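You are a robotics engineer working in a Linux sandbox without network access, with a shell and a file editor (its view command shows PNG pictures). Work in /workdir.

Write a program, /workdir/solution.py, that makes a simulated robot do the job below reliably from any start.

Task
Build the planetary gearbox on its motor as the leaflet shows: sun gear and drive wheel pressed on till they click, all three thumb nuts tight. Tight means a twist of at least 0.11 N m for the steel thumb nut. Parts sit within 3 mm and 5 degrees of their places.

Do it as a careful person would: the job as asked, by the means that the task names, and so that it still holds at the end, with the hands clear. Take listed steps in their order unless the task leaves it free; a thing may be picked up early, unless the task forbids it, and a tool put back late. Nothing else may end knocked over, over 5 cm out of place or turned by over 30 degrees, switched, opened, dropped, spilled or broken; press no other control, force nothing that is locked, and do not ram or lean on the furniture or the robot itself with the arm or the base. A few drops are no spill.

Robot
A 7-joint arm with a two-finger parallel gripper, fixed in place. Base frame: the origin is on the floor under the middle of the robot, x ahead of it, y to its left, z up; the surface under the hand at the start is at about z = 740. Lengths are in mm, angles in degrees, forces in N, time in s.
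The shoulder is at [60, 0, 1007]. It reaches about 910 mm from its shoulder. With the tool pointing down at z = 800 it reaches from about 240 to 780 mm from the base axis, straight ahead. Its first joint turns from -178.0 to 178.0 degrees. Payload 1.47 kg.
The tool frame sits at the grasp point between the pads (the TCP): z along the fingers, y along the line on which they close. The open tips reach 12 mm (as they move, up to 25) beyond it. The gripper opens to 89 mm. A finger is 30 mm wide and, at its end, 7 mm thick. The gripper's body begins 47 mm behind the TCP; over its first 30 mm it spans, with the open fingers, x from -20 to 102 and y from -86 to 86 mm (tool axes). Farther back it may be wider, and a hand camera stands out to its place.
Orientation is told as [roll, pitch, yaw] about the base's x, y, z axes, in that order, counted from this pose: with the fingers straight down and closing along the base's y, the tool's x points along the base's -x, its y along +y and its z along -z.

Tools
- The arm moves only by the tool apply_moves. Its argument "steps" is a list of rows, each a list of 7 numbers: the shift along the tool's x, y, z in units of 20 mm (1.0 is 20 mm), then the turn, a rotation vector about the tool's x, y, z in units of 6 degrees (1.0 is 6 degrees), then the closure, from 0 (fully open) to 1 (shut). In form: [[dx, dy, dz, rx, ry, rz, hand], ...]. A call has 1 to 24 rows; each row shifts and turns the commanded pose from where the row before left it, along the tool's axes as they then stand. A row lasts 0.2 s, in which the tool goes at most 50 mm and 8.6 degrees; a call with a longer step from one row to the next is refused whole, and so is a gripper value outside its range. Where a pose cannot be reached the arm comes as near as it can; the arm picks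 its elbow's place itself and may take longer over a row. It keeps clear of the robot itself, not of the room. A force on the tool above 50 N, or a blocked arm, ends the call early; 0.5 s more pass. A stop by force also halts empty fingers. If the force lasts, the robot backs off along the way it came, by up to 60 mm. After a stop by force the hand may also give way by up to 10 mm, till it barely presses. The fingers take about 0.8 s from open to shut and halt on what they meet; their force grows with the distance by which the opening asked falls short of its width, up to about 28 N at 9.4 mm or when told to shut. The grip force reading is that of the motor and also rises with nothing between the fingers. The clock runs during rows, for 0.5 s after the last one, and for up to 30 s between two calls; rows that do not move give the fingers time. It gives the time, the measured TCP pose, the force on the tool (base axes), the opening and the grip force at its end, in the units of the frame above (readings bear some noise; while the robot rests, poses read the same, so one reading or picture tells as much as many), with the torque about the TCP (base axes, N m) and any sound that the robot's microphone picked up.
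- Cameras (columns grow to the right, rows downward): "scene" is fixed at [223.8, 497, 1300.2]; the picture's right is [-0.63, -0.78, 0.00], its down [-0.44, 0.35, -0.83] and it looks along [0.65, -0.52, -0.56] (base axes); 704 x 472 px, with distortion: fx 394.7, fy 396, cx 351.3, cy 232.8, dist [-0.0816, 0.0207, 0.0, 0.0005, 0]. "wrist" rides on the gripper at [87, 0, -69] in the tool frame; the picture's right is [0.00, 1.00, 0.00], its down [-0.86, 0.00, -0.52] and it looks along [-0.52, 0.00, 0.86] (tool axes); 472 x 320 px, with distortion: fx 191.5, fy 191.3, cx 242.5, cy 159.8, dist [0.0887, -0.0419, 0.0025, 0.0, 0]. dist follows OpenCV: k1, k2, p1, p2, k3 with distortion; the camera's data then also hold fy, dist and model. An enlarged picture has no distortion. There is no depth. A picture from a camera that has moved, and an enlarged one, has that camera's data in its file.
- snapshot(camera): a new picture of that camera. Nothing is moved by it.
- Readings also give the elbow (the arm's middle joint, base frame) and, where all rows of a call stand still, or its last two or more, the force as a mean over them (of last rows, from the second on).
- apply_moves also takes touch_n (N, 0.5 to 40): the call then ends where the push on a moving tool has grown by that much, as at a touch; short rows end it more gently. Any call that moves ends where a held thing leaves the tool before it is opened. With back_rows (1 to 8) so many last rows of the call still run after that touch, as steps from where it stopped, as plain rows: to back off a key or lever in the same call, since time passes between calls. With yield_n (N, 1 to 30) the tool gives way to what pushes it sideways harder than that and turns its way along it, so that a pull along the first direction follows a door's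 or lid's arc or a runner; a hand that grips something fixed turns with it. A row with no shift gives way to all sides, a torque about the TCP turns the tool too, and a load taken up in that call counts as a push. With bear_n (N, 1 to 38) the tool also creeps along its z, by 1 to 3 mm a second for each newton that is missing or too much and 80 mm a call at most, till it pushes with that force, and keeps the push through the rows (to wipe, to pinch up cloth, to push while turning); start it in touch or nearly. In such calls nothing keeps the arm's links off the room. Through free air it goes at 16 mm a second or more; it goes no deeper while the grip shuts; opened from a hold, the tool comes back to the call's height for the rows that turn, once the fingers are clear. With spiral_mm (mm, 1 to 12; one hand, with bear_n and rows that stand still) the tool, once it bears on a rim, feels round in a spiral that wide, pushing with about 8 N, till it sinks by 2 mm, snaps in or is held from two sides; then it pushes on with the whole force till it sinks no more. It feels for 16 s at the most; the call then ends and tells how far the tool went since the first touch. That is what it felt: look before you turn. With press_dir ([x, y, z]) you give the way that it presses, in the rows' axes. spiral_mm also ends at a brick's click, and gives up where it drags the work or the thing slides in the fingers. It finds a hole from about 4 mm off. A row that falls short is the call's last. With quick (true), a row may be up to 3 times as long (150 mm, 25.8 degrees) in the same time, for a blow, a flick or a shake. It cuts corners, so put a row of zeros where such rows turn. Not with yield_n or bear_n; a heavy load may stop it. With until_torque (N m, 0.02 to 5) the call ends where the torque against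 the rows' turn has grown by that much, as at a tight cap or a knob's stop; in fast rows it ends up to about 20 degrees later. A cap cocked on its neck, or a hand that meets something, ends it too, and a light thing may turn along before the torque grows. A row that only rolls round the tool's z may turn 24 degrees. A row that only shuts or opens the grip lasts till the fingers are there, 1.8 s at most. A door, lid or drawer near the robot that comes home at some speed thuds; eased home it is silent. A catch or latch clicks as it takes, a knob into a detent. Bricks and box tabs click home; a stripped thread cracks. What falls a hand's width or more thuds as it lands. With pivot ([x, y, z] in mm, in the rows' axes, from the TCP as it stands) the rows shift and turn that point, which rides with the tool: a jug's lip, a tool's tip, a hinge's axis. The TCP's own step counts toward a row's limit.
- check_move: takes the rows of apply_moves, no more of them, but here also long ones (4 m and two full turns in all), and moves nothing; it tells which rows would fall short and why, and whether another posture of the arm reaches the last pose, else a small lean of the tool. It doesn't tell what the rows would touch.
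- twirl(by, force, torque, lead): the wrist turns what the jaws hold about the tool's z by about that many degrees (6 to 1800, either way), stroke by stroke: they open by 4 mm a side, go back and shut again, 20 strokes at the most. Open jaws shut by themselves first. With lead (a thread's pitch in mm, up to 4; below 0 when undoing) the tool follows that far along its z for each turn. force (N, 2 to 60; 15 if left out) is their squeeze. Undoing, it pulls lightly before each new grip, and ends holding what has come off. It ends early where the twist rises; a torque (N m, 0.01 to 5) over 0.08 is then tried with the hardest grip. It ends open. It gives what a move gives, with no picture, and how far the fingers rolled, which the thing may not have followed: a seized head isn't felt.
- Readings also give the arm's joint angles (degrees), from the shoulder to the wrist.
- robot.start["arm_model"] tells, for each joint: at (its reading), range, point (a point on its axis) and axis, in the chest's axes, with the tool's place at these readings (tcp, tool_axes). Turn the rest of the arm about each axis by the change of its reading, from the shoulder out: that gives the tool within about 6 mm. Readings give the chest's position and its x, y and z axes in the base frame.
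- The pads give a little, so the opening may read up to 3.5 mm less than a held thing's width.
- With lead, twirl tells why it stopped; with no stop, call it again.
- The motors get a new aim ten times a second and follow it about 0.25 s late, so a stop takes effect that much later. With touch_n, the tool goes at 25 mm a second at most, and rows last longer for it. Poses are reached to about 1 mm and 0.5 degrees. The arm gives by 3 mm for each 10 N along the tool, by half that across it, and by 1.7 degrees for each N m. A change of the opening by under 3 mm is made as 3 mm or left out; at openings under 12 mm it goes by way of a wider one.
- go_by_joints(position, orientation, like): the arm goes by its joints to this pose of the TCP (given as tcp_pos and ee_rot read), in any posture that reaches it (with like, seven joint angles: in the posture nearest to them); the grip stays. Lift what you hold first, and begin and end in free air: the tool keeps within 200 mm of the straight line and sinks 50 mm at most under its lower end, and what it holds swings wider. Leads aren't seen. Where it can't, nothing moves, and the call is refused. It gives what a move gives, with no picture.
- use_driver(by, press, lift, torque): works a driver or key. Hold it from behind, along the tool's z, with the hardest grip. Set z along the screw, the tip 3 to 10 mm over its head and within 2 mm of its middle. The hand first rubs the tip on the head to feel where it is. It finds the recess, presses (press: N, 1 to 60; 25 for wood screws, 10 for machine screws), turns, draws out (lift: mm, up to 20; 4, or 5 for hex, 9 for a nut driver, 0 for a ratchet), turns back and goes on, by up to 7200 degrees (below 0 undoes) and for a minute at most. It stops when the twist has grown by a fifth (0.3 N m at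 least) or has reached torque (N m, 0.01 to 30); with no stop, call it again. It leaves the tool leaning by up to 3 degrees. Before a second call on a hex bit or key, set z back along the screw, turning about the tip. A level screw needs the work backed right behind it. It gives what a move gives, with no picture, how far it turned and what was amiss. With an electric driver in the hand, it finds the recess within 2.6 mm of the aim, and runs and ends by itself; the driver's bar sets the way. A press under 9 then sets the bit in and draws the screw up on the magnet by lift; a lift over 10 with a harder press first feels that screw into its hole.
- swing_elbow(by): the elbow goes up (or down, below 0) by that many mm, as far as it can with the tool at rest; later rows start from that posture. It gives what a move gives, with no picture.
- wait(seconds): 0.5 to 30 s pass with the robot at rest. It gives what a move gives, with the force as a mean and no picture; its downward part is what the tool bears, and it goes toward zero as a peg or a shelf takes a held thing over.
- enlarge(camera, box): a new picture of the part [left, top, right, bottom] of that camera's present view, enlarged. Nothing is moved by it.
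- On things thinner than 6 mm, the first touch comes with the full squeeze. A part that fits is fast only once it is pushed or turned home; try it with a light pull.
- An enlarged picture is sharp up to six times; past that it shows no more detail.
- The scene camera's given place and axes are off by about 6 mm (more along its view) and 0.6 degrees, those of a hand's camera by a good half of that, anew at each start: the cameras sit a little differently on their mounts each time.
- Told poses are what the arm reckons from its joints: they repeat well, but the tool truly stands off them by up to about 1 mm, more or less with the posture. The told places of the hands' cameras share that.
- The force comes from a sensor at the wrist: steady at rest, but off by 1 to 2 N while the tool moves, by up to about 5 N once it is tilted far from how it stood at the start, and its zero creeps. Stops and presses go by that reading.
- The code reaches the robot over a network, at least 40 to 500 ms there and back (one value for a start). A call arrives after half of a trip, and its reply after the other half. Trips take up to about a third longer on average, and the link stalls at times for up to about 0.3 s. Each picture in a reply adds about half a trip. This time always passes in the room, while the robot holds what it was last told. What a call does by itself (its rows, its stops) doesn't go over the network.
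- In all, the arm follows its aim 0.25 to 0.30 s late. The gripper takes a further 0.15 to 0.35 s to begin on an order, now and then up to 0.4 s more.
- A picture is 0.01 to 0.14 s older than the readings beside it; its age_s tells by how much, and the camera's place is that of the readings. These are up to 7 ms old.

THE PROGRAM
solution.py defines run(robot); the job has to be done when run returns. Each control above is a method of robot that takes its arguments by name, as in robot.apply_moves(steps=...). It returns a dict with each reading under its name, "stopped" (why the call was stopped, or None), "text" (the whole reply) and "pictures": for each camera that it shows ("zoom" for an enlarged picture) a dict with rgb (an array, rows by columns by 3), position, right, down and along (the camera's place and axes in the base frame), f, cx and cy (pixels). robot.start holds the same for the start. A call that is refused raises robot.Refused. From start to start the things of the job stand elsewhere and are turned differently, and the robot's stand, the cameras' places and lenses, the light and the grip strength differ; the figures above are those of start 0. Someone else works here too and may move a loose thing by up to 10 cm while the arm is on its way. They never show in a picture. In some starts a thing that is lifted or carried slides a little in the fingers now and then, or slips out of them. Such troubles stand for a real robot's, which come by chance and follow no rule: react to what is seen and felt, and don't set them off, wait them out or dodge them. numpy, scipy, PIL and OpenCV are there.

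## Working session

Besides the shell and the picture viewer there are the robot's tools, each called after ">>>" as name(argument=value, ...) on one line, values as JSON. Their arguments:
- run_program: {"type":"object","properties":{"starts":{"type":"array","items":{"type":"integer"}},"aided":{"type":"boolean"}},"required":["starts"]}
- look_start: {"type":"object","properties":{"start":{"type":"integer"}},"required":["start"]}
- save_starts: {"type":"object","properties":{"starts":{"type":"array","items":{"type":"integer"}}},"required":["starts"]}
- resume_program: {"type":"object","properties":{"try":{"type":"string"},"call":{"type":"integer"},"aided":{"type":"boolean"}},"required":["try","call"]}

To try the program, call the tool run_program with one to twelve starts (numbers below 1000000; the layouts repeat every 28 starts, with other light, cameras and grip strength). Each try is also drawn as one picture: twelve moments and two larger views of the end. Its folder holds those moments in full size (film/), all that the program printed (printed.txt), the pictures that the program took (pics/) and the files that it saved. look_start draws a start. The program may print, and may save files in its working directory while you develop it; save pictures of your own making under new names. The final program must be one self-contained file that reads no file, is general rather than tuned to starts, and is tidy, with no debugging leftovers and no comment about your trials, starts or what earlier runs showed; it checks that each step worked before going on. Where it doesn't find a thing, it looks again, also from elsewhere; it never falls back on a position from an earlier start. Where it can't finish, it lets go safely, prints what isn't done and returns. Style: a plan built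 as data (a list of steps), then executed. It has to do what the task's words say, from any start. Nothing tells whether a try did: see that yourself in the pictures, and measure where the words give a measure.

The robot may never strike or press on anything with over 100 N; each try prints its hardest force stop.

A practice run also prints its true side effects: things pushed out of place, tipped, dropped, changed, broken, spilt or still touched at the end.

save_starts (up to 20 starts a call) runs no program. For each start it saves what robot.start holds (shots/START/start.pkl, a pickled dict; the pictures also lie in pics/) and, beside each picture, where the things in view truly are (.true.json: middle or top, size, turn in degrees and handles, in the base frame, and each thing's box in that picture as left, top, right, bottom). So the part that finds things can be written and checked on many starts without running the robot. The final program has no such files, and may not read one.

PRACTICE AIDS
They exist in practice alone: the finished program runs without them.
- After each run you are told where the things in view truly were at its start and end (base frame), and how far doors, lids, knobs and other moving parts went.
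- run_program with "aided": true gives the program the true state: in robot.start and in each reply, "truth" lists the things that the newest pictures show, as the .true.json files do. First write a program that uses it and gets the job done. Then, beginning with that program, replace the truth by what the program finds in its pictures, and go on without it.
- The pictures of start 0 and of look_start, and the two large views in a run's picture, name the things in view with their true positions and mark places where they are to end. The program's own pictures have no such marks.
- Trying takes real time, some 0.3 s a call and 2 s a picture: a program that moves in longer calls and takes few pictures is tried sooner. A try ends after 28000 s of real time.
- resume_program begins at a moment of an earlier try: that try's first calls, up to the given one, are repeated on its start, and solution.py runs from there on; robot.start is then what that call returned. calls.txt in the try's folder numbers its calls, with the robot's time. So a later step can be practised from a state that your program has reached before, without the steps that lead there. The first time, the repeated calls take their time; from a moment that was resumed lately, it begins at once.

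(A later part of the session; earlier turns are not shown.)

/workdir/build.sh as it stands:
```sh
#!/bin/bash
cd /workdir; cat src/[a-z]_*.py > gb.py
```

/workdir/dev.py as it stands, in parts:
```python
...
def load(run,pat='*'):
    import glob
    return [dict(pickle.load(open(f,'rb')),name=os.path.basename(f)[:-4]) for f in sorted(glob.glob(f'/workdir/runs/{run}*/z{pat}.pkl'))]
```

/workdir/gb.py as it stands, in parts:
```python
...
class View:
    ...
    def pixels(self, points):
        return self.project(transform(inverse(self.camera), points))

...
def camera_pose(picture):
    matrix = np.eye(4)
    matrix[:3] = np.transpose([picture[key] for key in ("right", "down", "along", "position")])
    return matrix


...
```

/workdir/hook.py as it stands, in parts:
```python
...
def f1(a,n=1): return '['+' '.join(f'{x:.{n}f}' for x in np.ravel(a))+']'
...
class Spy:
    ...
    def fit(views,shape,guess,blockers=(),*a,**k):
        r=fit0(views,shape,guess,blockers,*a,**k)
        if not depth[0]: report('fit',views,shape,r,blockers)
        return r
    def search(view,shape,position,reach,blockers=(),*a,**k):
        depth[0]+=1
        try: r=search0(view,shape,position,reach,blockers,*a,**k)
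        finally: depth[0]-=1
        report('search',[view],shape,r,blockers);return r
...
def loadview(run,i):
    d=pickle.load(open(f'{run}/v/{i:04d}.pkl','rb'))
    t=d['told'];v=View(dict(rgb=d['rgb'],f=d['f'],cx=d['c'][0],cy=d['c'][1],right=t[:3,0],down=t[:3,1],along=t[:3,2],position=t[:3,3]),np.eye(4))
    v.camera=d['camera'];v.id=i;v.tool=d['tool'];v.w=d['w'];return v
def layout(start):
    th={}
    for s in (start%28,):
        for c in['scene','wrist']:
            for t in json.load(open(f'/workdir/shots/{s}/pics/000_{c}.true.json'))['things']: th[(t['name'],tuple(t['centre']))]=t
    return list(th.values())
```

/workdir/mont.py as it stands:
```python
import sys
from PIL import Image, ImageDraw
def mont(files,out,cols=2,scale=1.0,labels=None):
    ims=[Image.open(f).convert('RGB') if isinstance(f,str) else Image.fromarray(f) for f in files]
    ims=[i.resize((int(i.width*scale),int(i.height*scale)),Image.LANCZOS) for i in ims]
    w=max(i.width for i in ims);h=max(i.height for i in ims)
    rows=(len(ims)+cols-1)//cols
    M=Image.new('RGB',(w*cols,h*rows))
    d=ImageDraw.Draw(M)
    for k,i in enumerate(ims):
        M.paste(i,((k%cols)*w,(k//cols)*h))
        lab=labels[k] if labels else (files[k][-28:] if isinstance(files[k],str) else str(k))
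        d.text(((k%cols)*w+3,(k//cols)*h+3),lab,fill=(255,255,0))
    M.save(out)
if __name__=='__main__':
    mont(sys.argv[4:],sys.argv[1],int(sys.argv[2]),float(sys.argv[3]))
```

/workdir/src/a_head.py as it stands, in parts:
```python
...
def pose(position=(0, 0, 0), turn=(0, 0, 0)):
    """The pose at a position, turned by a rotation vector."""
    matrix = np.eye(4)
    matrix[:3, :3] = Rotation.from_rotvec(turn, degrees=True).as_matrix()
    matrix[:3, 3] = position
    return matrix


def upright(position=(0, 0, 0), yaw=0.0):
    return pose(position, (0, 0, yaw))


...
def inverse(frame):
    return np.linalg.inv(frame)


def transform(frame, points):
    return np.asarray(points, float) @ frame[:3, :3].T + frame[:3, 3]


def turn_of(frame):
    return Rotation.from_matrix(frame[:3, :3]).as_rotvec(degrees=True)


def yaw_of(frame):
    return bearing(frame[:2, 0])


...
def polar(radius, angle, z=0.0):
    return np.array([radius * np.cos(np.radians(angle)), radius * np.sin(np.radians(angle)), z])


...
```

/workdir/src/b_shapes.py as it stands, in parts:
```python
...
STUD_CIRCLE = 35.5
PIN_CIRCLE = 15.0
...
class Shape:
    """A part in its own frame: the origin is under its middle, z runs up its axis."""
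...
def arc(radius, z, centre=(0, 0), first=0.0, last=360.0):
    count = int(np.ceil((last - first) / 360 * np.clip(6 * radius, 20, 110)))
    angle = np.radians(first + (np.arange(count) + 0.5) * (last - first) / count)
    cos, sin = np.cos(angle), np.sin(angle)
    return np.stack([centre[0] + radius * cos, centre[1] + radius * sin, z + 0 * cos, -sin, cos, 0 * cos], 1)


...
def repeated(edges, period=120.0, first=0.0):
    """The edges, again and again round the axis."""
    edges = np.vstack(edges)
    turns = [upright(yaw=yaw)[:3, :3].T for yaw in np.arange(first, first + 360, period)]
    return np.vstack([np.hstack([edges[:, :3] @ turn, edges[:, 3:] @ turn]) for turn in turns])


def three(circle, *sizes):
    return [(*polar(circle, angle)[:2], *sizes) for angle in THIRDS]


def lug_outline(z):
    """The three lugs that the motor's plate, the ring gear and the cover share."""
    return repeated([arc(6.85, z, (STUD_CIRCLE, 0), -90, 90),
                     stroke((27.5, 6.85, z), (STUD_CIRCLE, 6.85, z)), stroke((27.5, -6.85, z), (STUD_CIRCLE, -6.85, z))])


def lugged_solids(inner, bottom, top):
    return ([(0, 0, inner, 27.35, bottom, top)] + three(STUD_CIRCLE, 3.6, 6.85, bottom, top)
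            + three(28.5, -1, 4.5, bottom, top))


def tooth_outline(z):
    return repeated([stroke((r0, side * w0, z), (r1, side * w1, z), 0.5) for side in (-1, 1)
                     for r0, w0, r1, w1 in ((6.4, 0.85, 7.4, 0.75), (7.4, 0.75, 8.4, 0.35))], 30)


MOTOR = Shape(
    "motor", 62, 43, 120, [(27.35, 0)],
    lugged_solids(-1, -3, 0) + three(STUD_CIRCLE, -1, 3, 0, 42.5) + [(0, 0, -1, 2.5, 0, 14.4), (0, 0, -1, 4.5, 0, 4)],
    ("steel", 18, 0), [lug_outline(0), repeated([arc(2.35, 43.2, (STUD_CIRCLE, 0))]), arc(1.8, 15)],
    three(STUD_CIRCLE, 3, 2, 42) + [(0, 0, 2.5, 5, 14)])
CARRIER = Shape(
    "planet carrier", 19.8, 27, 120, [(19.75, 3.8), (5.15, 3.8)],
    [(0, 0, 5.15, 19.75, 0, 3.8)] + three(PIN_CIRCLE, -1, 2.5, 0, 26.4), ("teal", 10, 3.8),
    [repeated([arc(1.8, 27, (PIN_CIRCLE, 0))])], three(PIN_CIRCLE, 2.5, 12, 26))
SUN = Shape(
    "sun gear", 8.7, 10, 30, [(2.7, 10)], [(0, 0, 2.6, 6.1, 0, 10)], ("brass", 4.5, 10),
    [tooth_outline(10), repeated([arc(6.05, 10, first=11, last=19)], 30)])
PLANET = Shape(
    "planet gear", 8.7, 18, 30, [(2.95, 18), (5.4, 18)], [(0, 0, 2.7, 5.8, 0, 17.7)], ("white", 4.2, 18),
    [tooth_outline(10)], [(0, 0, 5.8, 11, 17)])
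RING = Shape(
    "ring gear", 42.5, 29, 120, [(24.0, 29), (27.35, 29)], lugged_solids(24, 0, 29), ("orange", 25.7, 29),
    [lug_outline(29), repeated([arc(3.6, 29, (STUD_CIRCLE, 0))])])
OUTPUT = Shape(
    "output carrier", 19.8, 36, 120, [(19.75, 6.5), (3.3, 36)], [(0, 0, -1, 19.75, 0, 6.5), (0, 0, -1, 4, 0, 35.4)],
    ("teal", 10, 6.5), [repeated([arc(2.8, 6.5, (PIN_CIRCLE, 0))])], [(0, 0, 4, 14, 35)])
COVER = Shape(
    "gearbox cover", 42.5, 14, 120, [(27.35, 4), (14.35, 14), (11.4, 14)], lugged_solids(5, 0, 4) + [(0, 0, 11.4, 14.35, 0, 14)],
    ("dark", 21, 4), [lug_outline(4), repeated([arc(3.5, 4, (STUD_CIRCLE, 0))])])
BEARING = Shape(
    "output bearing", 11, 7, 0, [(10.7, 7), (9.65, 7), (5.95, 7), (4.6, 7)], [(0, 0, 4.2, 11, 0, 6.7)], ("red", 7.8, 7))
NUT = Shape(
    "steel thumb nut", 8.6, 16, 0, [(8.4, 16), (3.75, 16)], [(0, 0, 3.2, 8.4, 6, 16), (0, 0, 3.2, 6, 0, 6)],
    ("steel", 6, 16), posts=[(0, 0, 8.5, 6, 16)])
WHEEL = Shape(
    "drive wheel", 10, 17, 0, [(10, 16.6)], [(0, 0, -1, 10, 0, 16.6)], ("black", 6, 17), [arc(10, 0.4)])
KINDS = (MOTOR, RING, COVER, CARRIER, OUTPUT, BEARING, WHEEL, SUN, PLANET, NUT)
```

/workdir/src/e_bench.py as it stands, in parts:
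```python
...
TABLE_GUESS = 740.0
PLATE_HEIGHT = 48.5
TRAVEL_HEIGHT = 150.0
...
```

```bash
cd /workdir && python3 - <<'E'
import re
s=open('src/b_shapes.py').read()
a=s.index('MOTOR = Shape(')
s=s[:a]+'''MOTOR = Shape(
    "motor", 62, 43, 120, [(27.35, 0)],
    lugged_solids(-1, -3, 0) + three(STUD_CIRCLE, -1, 3, 0, 42.5) + [(0, 0, -1, 2.5, 0, 14.4), (0, 0, -1, 4.5, 0, 4)],
    ("steel", 18, 0), [lug_outline(0), repeated([arc(2.35, 43.2, (STUD_CIRCLE, 0))]), arc(1.8, 15)],
    three(STUD_CIRCLE, 3, 2, 42) + [(0, 0, 2.5, 5, 14)])
CARRIER = Shape(
    "planet carrier", 19.8, 27.5, 120, [(19.8, 4.45), (5.15, 4.5)],
    [(0, 0, 5.15, 19.8, 0, 4.45)] + three(PIN_CIRCLE, -1, 2.45, 0, 26.7), ("teal", 10, 4.5),
    [repeated([arc(1.72, 27.45, (PIN_CIRCLE, 0))])], three(PIN_CIRCLE, 2.45, 12, 26))
SUN = Shape(
    "sun gear", 8.7, 10, 30, [(2.7, 10)], [(0, 0, 2.6, 6.1, 0, 10)], ("brass", 4.5, 10),
    [tooth_outline(10), repeated([arc(6.05, 10, first=11, last=19)], 30)])
PLANET = Shape(
    "planet gear", 8.7, 18.3, 30, [(2.62, 18.3), (5.48, 18.15)], [(0, 0, 2.6, 5.7, 0, 17.9)], ("white", 4.2, 18),
    [tooth_outline(10)], [(0, 0, 5.8, 11, 17)])
RING = Shape(
    "ring gear", 42.5, 28.8, 120, [(24.05, 28.8), (27.38, 28.8)], lugged_solids(24, 0, 28.8), ("orange", 25.7, 28.8),
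    [lug_outline(28.8), repeated([arc(3.2, 28.8, (STUD_CIRCLE, 0))])])
OUTPUT = Shape(
    "output carrier", 19.8, 35.8, 120, [(19.85, 6.35), (3.2, 35.8)], [(0, 0, -1, 19.8, 0, 6.35), (0, 0, -1, 3.95, 0, 35.1)],
    ("teal", 10, 6.4), [repeated([arc(2.74, 6.35, (PIN_CIRCLE, 0))])], [(0, 0, 3.95, 14, 34.5)])
COVER = Shape(
    "gearbox cover", 42.5, 13.8, 120, [(27.35, 5.1), (14.75, 13.7), (11.22, 13.8), (5.33, 9.4)],
    lugged_solids(5, 0, 5.1) + [(0, 0, 11.2, 14.75, 0, 13.7), (0, 0, 5.3, 14.75, 0, 9.4)],
    ("dark", 21, 5), [lug_outline(5.1), repeated([arc(3.24, 5.1, (STUD_CIRCLE, 0))])])
BEARING = Shape(
    "output bearing", 11, 7, 0, [(10.55, 6.9), (9.4, 6.9), (5.97, 6.9), (4.5, 6.9)], [(0, 0, 4.2, 11, 0, 6.5)], ("red", 7.8, 7))
NUT = Shape(
    "steel thumb nut", 8.6, 16.3, 0, [(8.25, 16.3), (3.74, 16.3)], [(0, 0, 3.2, 8.25, 6, 16.3), (0, 0, 3.2, 6, 0, 6)],
    ("steel", 6, 16), posts=[(0, 0, 8.4, 7, 16)])
WHEEL = Shape(
    "drive wheel", 10, 17, 0, [(9.95, 16.65)], [(0, 0, -1, 9.95, 0, 16.65)], ("black", 6, 17), [arc(9.92, 0.8)])
KINDS = (MOTOR, RING, COVER, CARRIER, OUTPUT, BEARING, WHEEL, SUN, PLANET, NUT)
'''
open('src/b_shapes.py','w').write(s)
s=open('src/e_bench.py').read().replace('PLATE_HEIGHT = 48.5','PLATE_HEIGHT = 47.8');open('src/e_bench.py','w').write(s)
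E
./build.sh; cat > t5.py <<'E'
import sys,pickle,glob,numpy as np,collections,copy
from hook import *
S={s.name:s for s in KINDS}
for run in sorted(glob.glob('runs/007_*')):
    F=pickle.load(open(run+'/fits.pkl','rb'))
    cal=[l for l in open(run+'/printed.txt') if l.startswith('CAL')][0]
    mz=float(cal.split('[')[3].split(']')[0].split()[2]);print(run,cal.strip())
    for f in [f for f in F if f['shape']=='motor' and f['tag']=='fit']:
        v=loadview(run,f['ids'][0]);c=[np.array(x.split(']')[0].split(),float) for x in cal.split('[')[1:]]
        v.camera=v.told@pose(c[0],c[1]);M=upright(c[2],yaw_of(f['pose']))
        r=fit([v],MOTOR,M);r2=fit([v],MOTOR,M,shift=(3,3,3),turn=(2,2,2))
        print('   motor',f1(r.pose[:3,3]-M[:3,3],2),'%.2f'%r.quality,f1(r2.pose[:3,3]-M[:3,3],2),f1(turn_of(inverse(M)@r2.pose),2),'%.2f'%r2.quality)
    for f in F:
        if len(f['ids'])!=3: continue
        sh=S[f['shape']];vs=[loadview(run,i) for i in f['ids']]
        p=f['pose'][:3,3].copy();p[2]=mz-47.8
        rs=[search(v,sh,p,5) for v in vs]
        if None in rs: continue
        m=(rs[1].pose[:3,3]+rs[2].pose[:3,3])/2
        az=np.degrees(np.arctan2(p[1],p[0]-60));R=upright(yaw=az)[:2,:2]
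        print(f"   {sh.name:16s} r{np.hypot(p[0]-60,p[1]):.0f} az{az:.0f}",*[f1((r.pose[:2,3]-m[:2])@R,2)+' q%.2f'%r.quality for r in rs], 'z3 %.0f'%(vs[2].tool[2,3]-p[2]))
E
python3 t5.py
```

```text
runs/007_start0 CAL [3.85 -0.50 -0.59] [-0.36 -0.51 0.37] [597.35 100.97 790.70] -0.14 r 547
   motor [0.02 0.03 -0.00] 0.78 [-0.01 0.04 -0.10] [-0.16 0.22 -0.58] 0.79
   motor [0.04 0.12 0.00] 0.69 [-0.07 -0.11 0.32] [-0.05 0.03 -0.58] 0.71
   motor [0.06 -0.01 -0.00] 0.79 [-0.42 -0.17 -0.73] [-0.12 0.12 -0.58] 0.80
   motor [-0.06 -0.05 0.00] 0.68 [-0.08 -0.01 0.03] [0.11 -0.00 -0.58] 0.69
   ring gear        r546 az-6 [-0.28 0.11] q0.90 [-0.05 0.03] q0.84 [0.05 -0.03] q0.87 z3 64
   gearbox cover    r376 az-5 [-0.44 0.14] q0.74 [0.05 0.12] q0.71 [-0.05 -0.12] q0.81 z3 63
   output carrier   r346 az-27 [-0.50 0.13] q0.91 [-0.02 0.05] q0.87 [0.02 -0.05] q0.97 z3 63
   planet carrier   r461 az4 [-0.60 -0.37] q0.83 [0.14 -0.14] q0.85 [-0.14 0.14] q0.90 z3 118
   output bearing   r393 az23 [-0.46 -0.24] q0.75 [0.13 -0.12] q0.82 [-0.13 0.12] q0.98 z3 63
   planet gear      r432 az16 [-0.61 -0.40] q0.80 [0.17 -0.12] q0.79 [-0.17 0.12] q0.85 z3 118
   steel thumb nut  r567 az29 [-0.66 -0.25] q0.70 [0.06 0.08] q0.66 [-0.06 -0.08] q0.81 z3 62
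   steel thumb nut  r525 az24 [-0.68 -0.10] q0.66 [0.25 -0.19] q0.73 [-0.25 0.19] q0.80 z3 117
runs/007_start110 CAL [-0.82 0.92 0.93] [-0.31 -0.15 0.00] [596.06 -0.17 789.30] -0.31 r 536
   motor [-0.05 0.02 -0.00] 0.81 [-0.07 0.03 0.07] [-0.15 0.20 -0.07] 0.79
   motor [0.02 0.01 0.00] 0.75 [-0.08 -0.17 0.19] [-0.17 0.10 -0.07] 0.75
   motor [0.06 -0.01 0.00] 0.80 [0.04 0.00 -0.01] [0.04 0.01 -0.08] 0.80
   motor [-0.02 0.03 0.00] 0.77 [-0.07 0.13 0.17] [0.05 0.01 -0.08] 0.76
   ring gear        r418 az-24 [-0.38 -0.33] q0.94 [-0.16 0.06] q0.87 [0.16 -0.06] q0.88 z3 63
   gearbox cover    r567 az-25 [-0.51 -0.31] q0.76 [0.01 0.01] q0.74 [-0.01 -0.01] q0.85 z3 63
   output carrier   r449 az2 [-0.31 -0.41] q0.92 [0.09 -0.08] q0.87 [-0.09 0.08] q0.92 z3 118
   steel thumb nut  r388 az26 [-0.27 -0.30] q0.70 [0.05 -0.02] q0.76 [-0.05 0.02] q0.88 z3 61
   drive wheel      r478 az9 [-0.37 -0.28] q1.00 [0.02 -0.01] q0.94 [-0.02 0.01] q0.95 z3 117
   sun gear         r518 az12 [-0.30 -0.52] q0.93 [-0.02 -0.27] q0.95 [0.02 0.27] q0.89 z3 117
   steel thumb nut  r564 az17 [-0.21 -0.52] q0.58 [0.02 0.24] q0.72 [-0.02 -0.24] q0.86 z3 62
runs/007_start15 CAL [-0.78 -4.13 -0.74] [-0.23 -0.13 0.12] [149.20 -545.79 779.52] 29.90 r 553
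   motor [0.03 0.04 0.00] 0.88 [0.04 0.07 0.12] [0.21 0.00 -0.17] 0.87
   motor [0.12 -0.11 0.00] 0.76 [-0.35 0.14 0.56] [0.22 -0.09 -0.16] 0.80
   motor [-0.02 -0.01 -0.00] 0.83 [-0.04 0.09 -0.14] [0.06 -0.01 -0.17] 0.83
   motor [0.15 0.16 0.00] 0.75 [0.32 0.33 0.31] [0.06 -0.16 -0.17] 0.74
   ring gear        r401 az-78 [-0.14 -0.23] q0.88 [0.03 0.01] q0.84 [-0.03 -0.01] q0.88 z3 65
   output carrier   r460 az-94 [-0.43 -0.17] q0.94 [0.13 -0.04] q0.86 [-0.13 0.04] q0.95 z3 119
   planet gear      r472 az-84 [-0.41 -0.07] q0.80 [-0.06 -0.21] q0.78 [0.06 0.21] q0.87 z3 119
   drive wheel      r382 az-96 [-0.63 -0.15] q0.97 [0.18 -0.12] q0.96 [-0.18 0.12] q0.96 z3 64
   planet gear      r470 az-67 [-0.48 -0.37] q0.86 [0.02 -0.21] q0.87 [-0.02 0.21] q0.84 z3 119
   planet gear      r578 az-73 [-0.31 -0.21] q0.78 [0.07 -0.51] q0.90 [-0.07 0.51] q0.81 z3 118
   output bearing   r509 az-102 [-0.23 -0.15] q0.96 [0.12 -0.63] q1.00 [-0.12 0.63] q0.96 z3 63
   gearbox cover    r585 az-95 [-0.37 -0.15] q0.79 [0.20 -0.04] q0.81 [-0.20 0.04] q0.83 z3 118
runs/007_start20 CAL [2.13 -2.66 -2.67] [-0.25 0.15 0.23] [695.10 -50.10 783.09] -0.08 r 637
   motor [-0.07 0.03 -0.00] 0.80 [-0.08 0.03 -0.00] [-0.17 0.11 -0.12] 0.80
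   motor [-0.00 -0.09 0.00] 0.77 [-0.16 -0.28 0.32] [-0.23 0.18 -0.12] 0.76
   motor [-0.10 0.01 -0.00] 0.82 [-0.26 -0.00 -0.20] [-0.11 0.01 -0.13] 0.82
   motor [-0.04 0.26 0.00] 0.77 [-0.14 0.47 0.30] [0.14 0.09 -0.12] 0.76
   steel thumb nut  r460 az0 [-0.34 -0.50] q0.66 [0.20 -0.24] q0.90 [-0.20 0.24] q0.80 z3 65
   planet gear      r581 az-15 [-0.30 -0.35] q0.88 [0.24 0.00] q0.76 [-0.24 -0.00] q0.86 z3 119
   gearbox cover    r529 az-29 [-0.23 -0.47] q0.74 [0.21 0.04] q0.78 [-0.21 -0.04] q0.84 z3 64
runs/007_start29 CAL [-0.02 -0.77 1.06] [-0.16 -0.07 -0.15] [595.97 99.72 783.87] -0.11 r 545
   motor [0.05 0.00 0.00] 0.66 [-0.00 0.03 -0.08] [-0.28 0.38 0.11] 0.71
   motor [0.05 -0.22 0.00] 0.67 [-0.03 -0.42 0.31] [0.14 0.12 0.09] 0.67
   motor [-0.17 -0.00 -0.00] 0.79 [-0.54 -0.08 -0.53] [-0.01 -0.01 0.09] 0.75
   motor [0.00 0.12 0.00] 0.63 [-0.04 0.22 0.13] [0.18 -0.01 0.09] 0.62
   ring gear        r521 az29 [-0.39 -0.13] q0.83 [-0.04 0.22] q0.81 [0.04 -0.22] q0.73 z3 63
   gearbox cover    r584 az-8 [-0.16 0.24] q0.74 [0.04 0.09] q0.74 [-0.04 -0.09] q0.78 z3 64
   output carrier   r393 az-14 [-0.51 0.19] q0.87 [0.22 0.25] q0.86 [-0.22 -0.25] q0.96 z3 62
   planet carrier   r450 az44 [-0.30 0.06] q0.93 [0.07 0.28] q0.80 [-0.07 -0.28] q0.89 z3 63
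   output bearing   r358 az4 [-0.71 0.06] q0.80 [-0.00 -0.00] q0.85 [0.00 0.00] q0.90 z3 62
   sun gear         r482 az22 [-0.54 -0.27] q0.85 [-0.05 -0.06] q0.86 [0.05 0.06] q0.86 z3 117
   steel thumb nut  r519 az1 [-0.28 -0.32] q0.60 [0.03 -0.02] q0.81 [-0.03 0.02] q0.67 z3 117
runs/007_start60 CAL [3.53 1.94 -1.12] [0.19 0.04 -0.35] [595.51 149.59 792.12] 119.88 r 556
   motor [-0.06 0.00 0.00] 0.82 [-0.07 -0.03 0.23] [-0.02 -0.36 0.32] 0.82
   motor [-0.02 0.03 0.00] 0.81 [-0.14 -0.28 0.48] [0.04 0.06 0.32] 0.81
   motor [0.17 0.05 -0.00] 0.85 [-0.04 -0.04 -0.33] [-0.09 0.14 0.32] 0.84
   motor [-0.02 0.02 0.00] 0.78 [-0.10 0.14 0.17] [0.22 0.12 0.32] 0.78
   ring gear        r320 az9 [0.01 0.08] q0.91 [0.12 0.07] q0.84 [-0.12 -0.07] q0.90 z3 65
   output carrier   r460 az-3 [-0.13 -0.02] q0.94 [0.06 0.22] q0.93 [-0.06 -0.22] q0.97 z3 64
   steel thumb nut  r409 az4 [-0.11 -0.23] q0.67 [0.04 -0.05] q0.83 [-0.04 0.05] q0.91 z3 65
   steel thumb nut  r398 az43 [-0.14 -0.06] q0.73 [0.12 0.26] q0.87 [-0.12 -0.26] q0.84 z3 64
   drive wheel      r445 az-15 [-0.47 0.02] q1.00 [0.15 0.33] q0.97 [-0.15 -0.33] q0.94 z3 63
   planet gear      r429 az12 [-0.10 -0.21] q0.88 [0.12 0.00] q0.79 [-0.12 -0.00] q0.86 z3 118
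   sun gear         r457 az20 [-0.01 0.01] q0.93 [0.01 0.16] q0.94 [-0.01 -0.16] q0.84 z3 119
   planet gear      r532 az1 [-0.18 0.05] q0.89 [-0.07 0.00] q0.76 [0.07 -0.00] q0.88 z3 118
   steel thumb nut  r580 az28 [-0.13 -0.27] q0.73 [0.10 0.13] q0.72 [-0.10 -0.13] q0.92 z3 119
   output bearing   r585 az-16 [-0.18 0.04] q0.88 [0.05 -0.03] q1.00 [-0.05 0.03] q0.91 z3 64
```

```bash
cd /workdir && python3 - <<'E'
import json
from hook import *
print(set(t['name'] for s in range(28) for t in layout(s)))
print([t for t in layout(0) if 'leaflet' in t['name'] or 'card' in t['name']])
print(open('shots/0/pics/000_scene.true.json').read()[:600])
E
python3 - <<'E'
import sys; sys.path.insert(0,'/workdir')
from mont import mont
mont([f'/workdir/shots/{s}/pics/000_scene.png' for s in (11,20,17,16,3,7)],'/workdir/tmp/o.png',cols=2)
E
```

```text
{'planet gear', 'motor strap', 'output carrier', 'gearbox cover', 'steel thumb nut', 'brass bushing', 'output bearing', 'shaft coupler', 'lift motor', 'sun gear', 'filament drive wheel', 'ring gear', 'planet carrier'}
[]
{"time_s": 0.0, "things": [{"name": "planet carrier", "centre": [519.0, 34.0, 754.0], "size": [39.0, 39.0, 27.0], "yaw": 100.0, "tilt": 0, "foot_top_z": [740.0, 767.0], "box": [431, 313, 453, 337]}, {"name": "planet gear", "centre": [629.0, 332.0, 749.0], "size": [17.0, 17.0, 18.0], "yaw": -78.0, "tilt": 0, "foot_top_z": [740.0, 758.0], "box": [271, 366, 281, 379]}, {"name": "planet gear", "centre": [476.0, 116.0, 749.0], "size": [17.0, 17.0, 18.0], "yaw": 72.0, "tilt": 0, "foot_top_z": [740.0, 758.0], "box": [425, 357, 436, 371]}, {"name": "planet gear", "centre": [561.0, 357.0, 749.0], "size
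```

View /workdir/tmp/o.png

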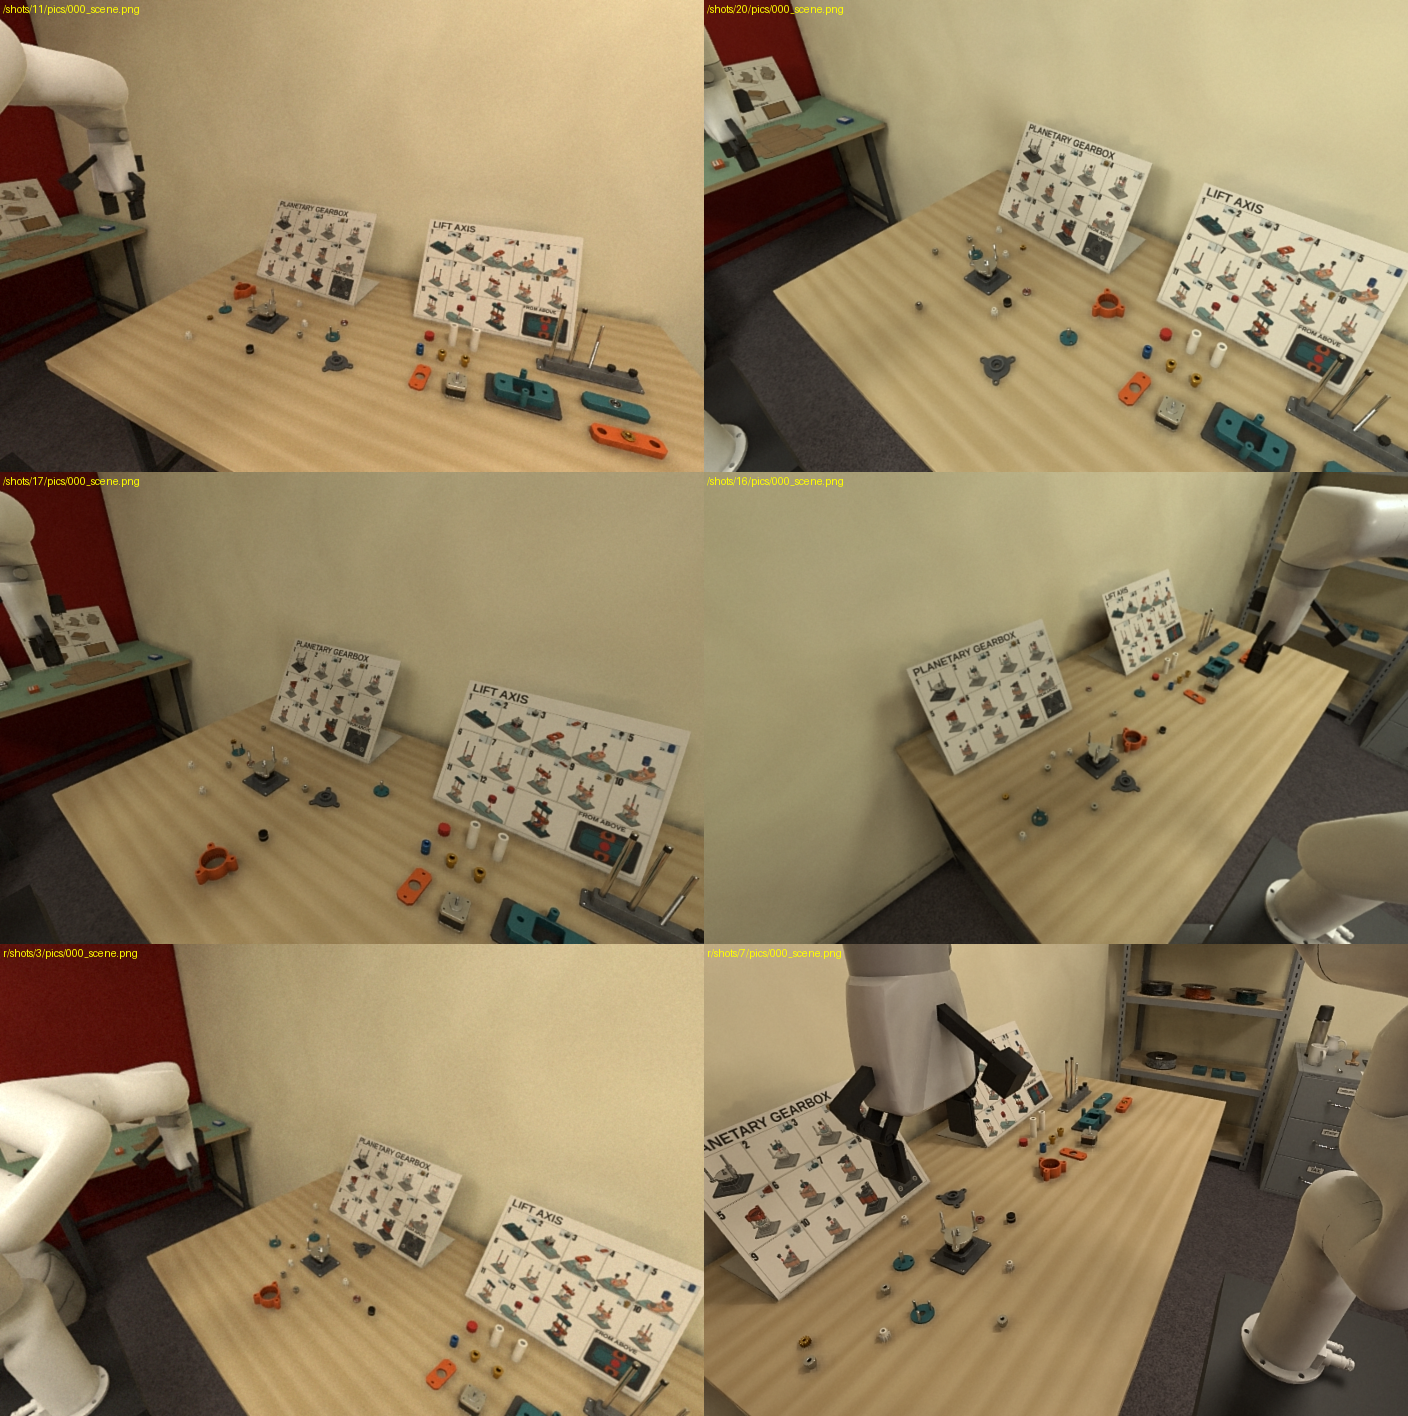

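```bash
cd /workdir && cat > t6.py <<'E'
import pickle
from hook import *
def bp(s,uv,z=740):
    p=pickle.load(open(f'shots/{s}/start.pkl','rb'))['pictures']['scene']
    K=np.array([[p['f'],0,p['cx']],[0,p['fy'],p['cy']],[0,0,1]])
    n=cv2.undistortPoints(np.array(uv,float).reshape(-1,1,2),K,np.array(p['dist'],float)).reshape(-1,2)
    C=camera_pose(p);r=np.c_[n,np.ones(len(n))]@C[:3,:3].T
    return C[:3,3]+r*(z-C[2,3])/r[:,2:]
for s,o,pts in ((11,(0,0),[(257,275),(355,304),(414,315),(267,321)]),(20,(704,0),[(999,214),(1112,272),(1157,301),(988,279)]),(17,(0,472),[(270,721),(370,763),(433,801),(265,780)]),(16,(704,472),[(955,774),(1072,706),(1124,674),(1097,762)]),(3,(0,944),[(330,1209),(431,1266),(466,1296),(320,1262)]),(7,(704,944),[(776,1299),(929,1183),(976,1146),(960,1254)])):
    print(s,*[f1(p[:2],0) for p in bp(s,np.array(pts)-o)])
    L=[t for t in layout(s) if t['name'] not in('motor strap','brass bushing','shaft coupler','lift motor')]
    print('    ',*[t['name'][:8]+f1(t['centre'][:2],0) for t in sorted(L,key=lambda t:-t['centre'][0])[:3]])
for s in range(28):
    L=[t for t in layout(s) if t['name'] not in('motor strap','brass bushing','shaft coupler','lift motor')]
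    c=np.array([t['centre'][:2] for t in L]);lm=[t['centre'][:2] for t in layout(s) if t['name']=='shaft coupler']
    print(s,len(L),c.min(0),c.max(0),lm[:1])
E
python3 t6.py
```

```text
11 [940 293] [903 -134] [917 -325] [707 66]
     steel th[859 330] planet g[813 15] ring gea[798 216]
20 [926 135] [919 -292] [899 -436] [696 -52]
     planet g[858 68] sun gear[843 -42] ring gea[807 -344]
17 [870 340] [875 -78] [837 -288] [646 102]
     steel th[817 313] output c[794 -165] planet g[733 116]
16 [816 313] [800 -115] [797 -386] [586 2]
     output b[834 -218] output c[699 -331] planet g[692 79]
3 [890 136] [907 -295] [878 -428] [685 -49]
     gearbox [834 -92] steel th[815 114] output c[757 52]
7 [877 313] [878 -103] [886 -314] [650 64]
     planet g[815 33] gearbox [784 -86] sun gear[742 336]
0 13 [ 369. -157.] [756. 357.] [[642.0, -335.0]]
1 13 [ 384. -233.] [724. 352.] []
2 13 [430. -99.] [746. 359.] [[642.0, -335.0]]
3 12 [ 507. -284.] [834. 120.] []
4 13 [ 351. -163.] [730. 276.] []
5 13 [ 425. -250.] [731. 346.] []
6 13 [ 409. -136.] [813. 292.] []
7 13 [ 481. -299.] [815. 357.] []
8 13 [ 427. -181.] [761. 198.] [[642.0, -335.0]]
9 13 [ 405. -253.] [716. 387.] [[642.0, -385.0]]
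10 13 [ 404. -136.] [736. 316.] [[642.0, -385.0]]
11 13 [ 543. -216.] [859. 330.] []
12 13 [ 505. -275.] [796. 302.] []
13 12 [ 509. -212.] [736. 325.] []
14 13 [ 400. -186.] [768. 323.] []
15 13 [ -44. -727.] [ 441. -370.] []
16 13 [ 501. -331.] [834. 292.] []
17 13 [ 404. -165.] [817. 328.] []
18 13 [ 525. -354.] [805. 304.] []
19 13 [ 518. -152.] [780. 374.] []
20 13 [ 519. -344.] [858. 133.] []
21 13 [ 426. -252.] [761. 360.] []
22 13 [ 300. -617.] [ 661. -294.] []
23 7 [ 535. -271.] [736. 267.] []
24 13 [ 407. -167.] [719. 346.] []
25 13 [ 468. -249.] [759. 292.] []
26 13 [ 358. -244.] [744. 234.] []
27 13 [ 462. -112.] [754. 402.] []
```

```bash
cd /workdir && cat > t7.py <<'E'
import sys,pickle,glob,numpy as np
from hook import *
from mont import mont
S={s.name:s for s in KINDS}
ims=[];lab=[]
def flat(v,P,z,half,n=480):
    g=np.stack(np.meshgrid(np.linspace(-half,half,n),np.linspace(half,-half,n)),-1)
    px=v.pixels(transform(P,np.dstack([g,np.full((n,n),z)]))).astype(np.float32)
    im=cv2.remap(v.image**2,px[...,0],px[...,1],cv2.INTER_CUBIC)
    im=np.clip(im/np.percentile(im,99)*255,0,255).astype(np.uint8)
    return im,lambda p:tuple(int(round(x*16)) for x in ((p[0]+half)/2/half*(n-1),(half-p[1])/2/half*(n-1)))
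for run,name,z,half in (('runs/007_start60','ring gear',15,30),('runs/007_start60','sun gear',10,10),('runs/007_start15','planet gear',10,10)):
    F=pickle.load(open(run+'/fits.pkl','rb'))
    cal=[l for l in open(run+'/printed.txt') if l.startswith('CAL')][0];mz=float(cal.split('[')[3].split(']')[0].split()[2])
    f=[f for f in F if len(f['ids'])==3 and f['shape']==name][0]
    for i in f['ids']:
        v=loadview(run,i);p=f['pose'][:3,3].copy();p[2]=mz-47.8
        r=search(v,S[name],p,5)
        im,uv=flat(v,r.pose,z,half)
        if name=='ring gear':
            for a in range(0,360,10): cv2.circle(im,uv(polar(21.4,a)),20,(0,255,0),-1,cv2.LINE_AA,4)
        else:
            for q in tooth_outline(10): cv2.circle(im,uv(q),14,(0,0,255),-1,cv2.LINE_AA,4)
        ims.append(im);lab.append(f'{name} {i}')
mont(ims,'tmp/o.png',cols=3,labels=lab)
E
python3 t7.py
```

```text
(no output)
```

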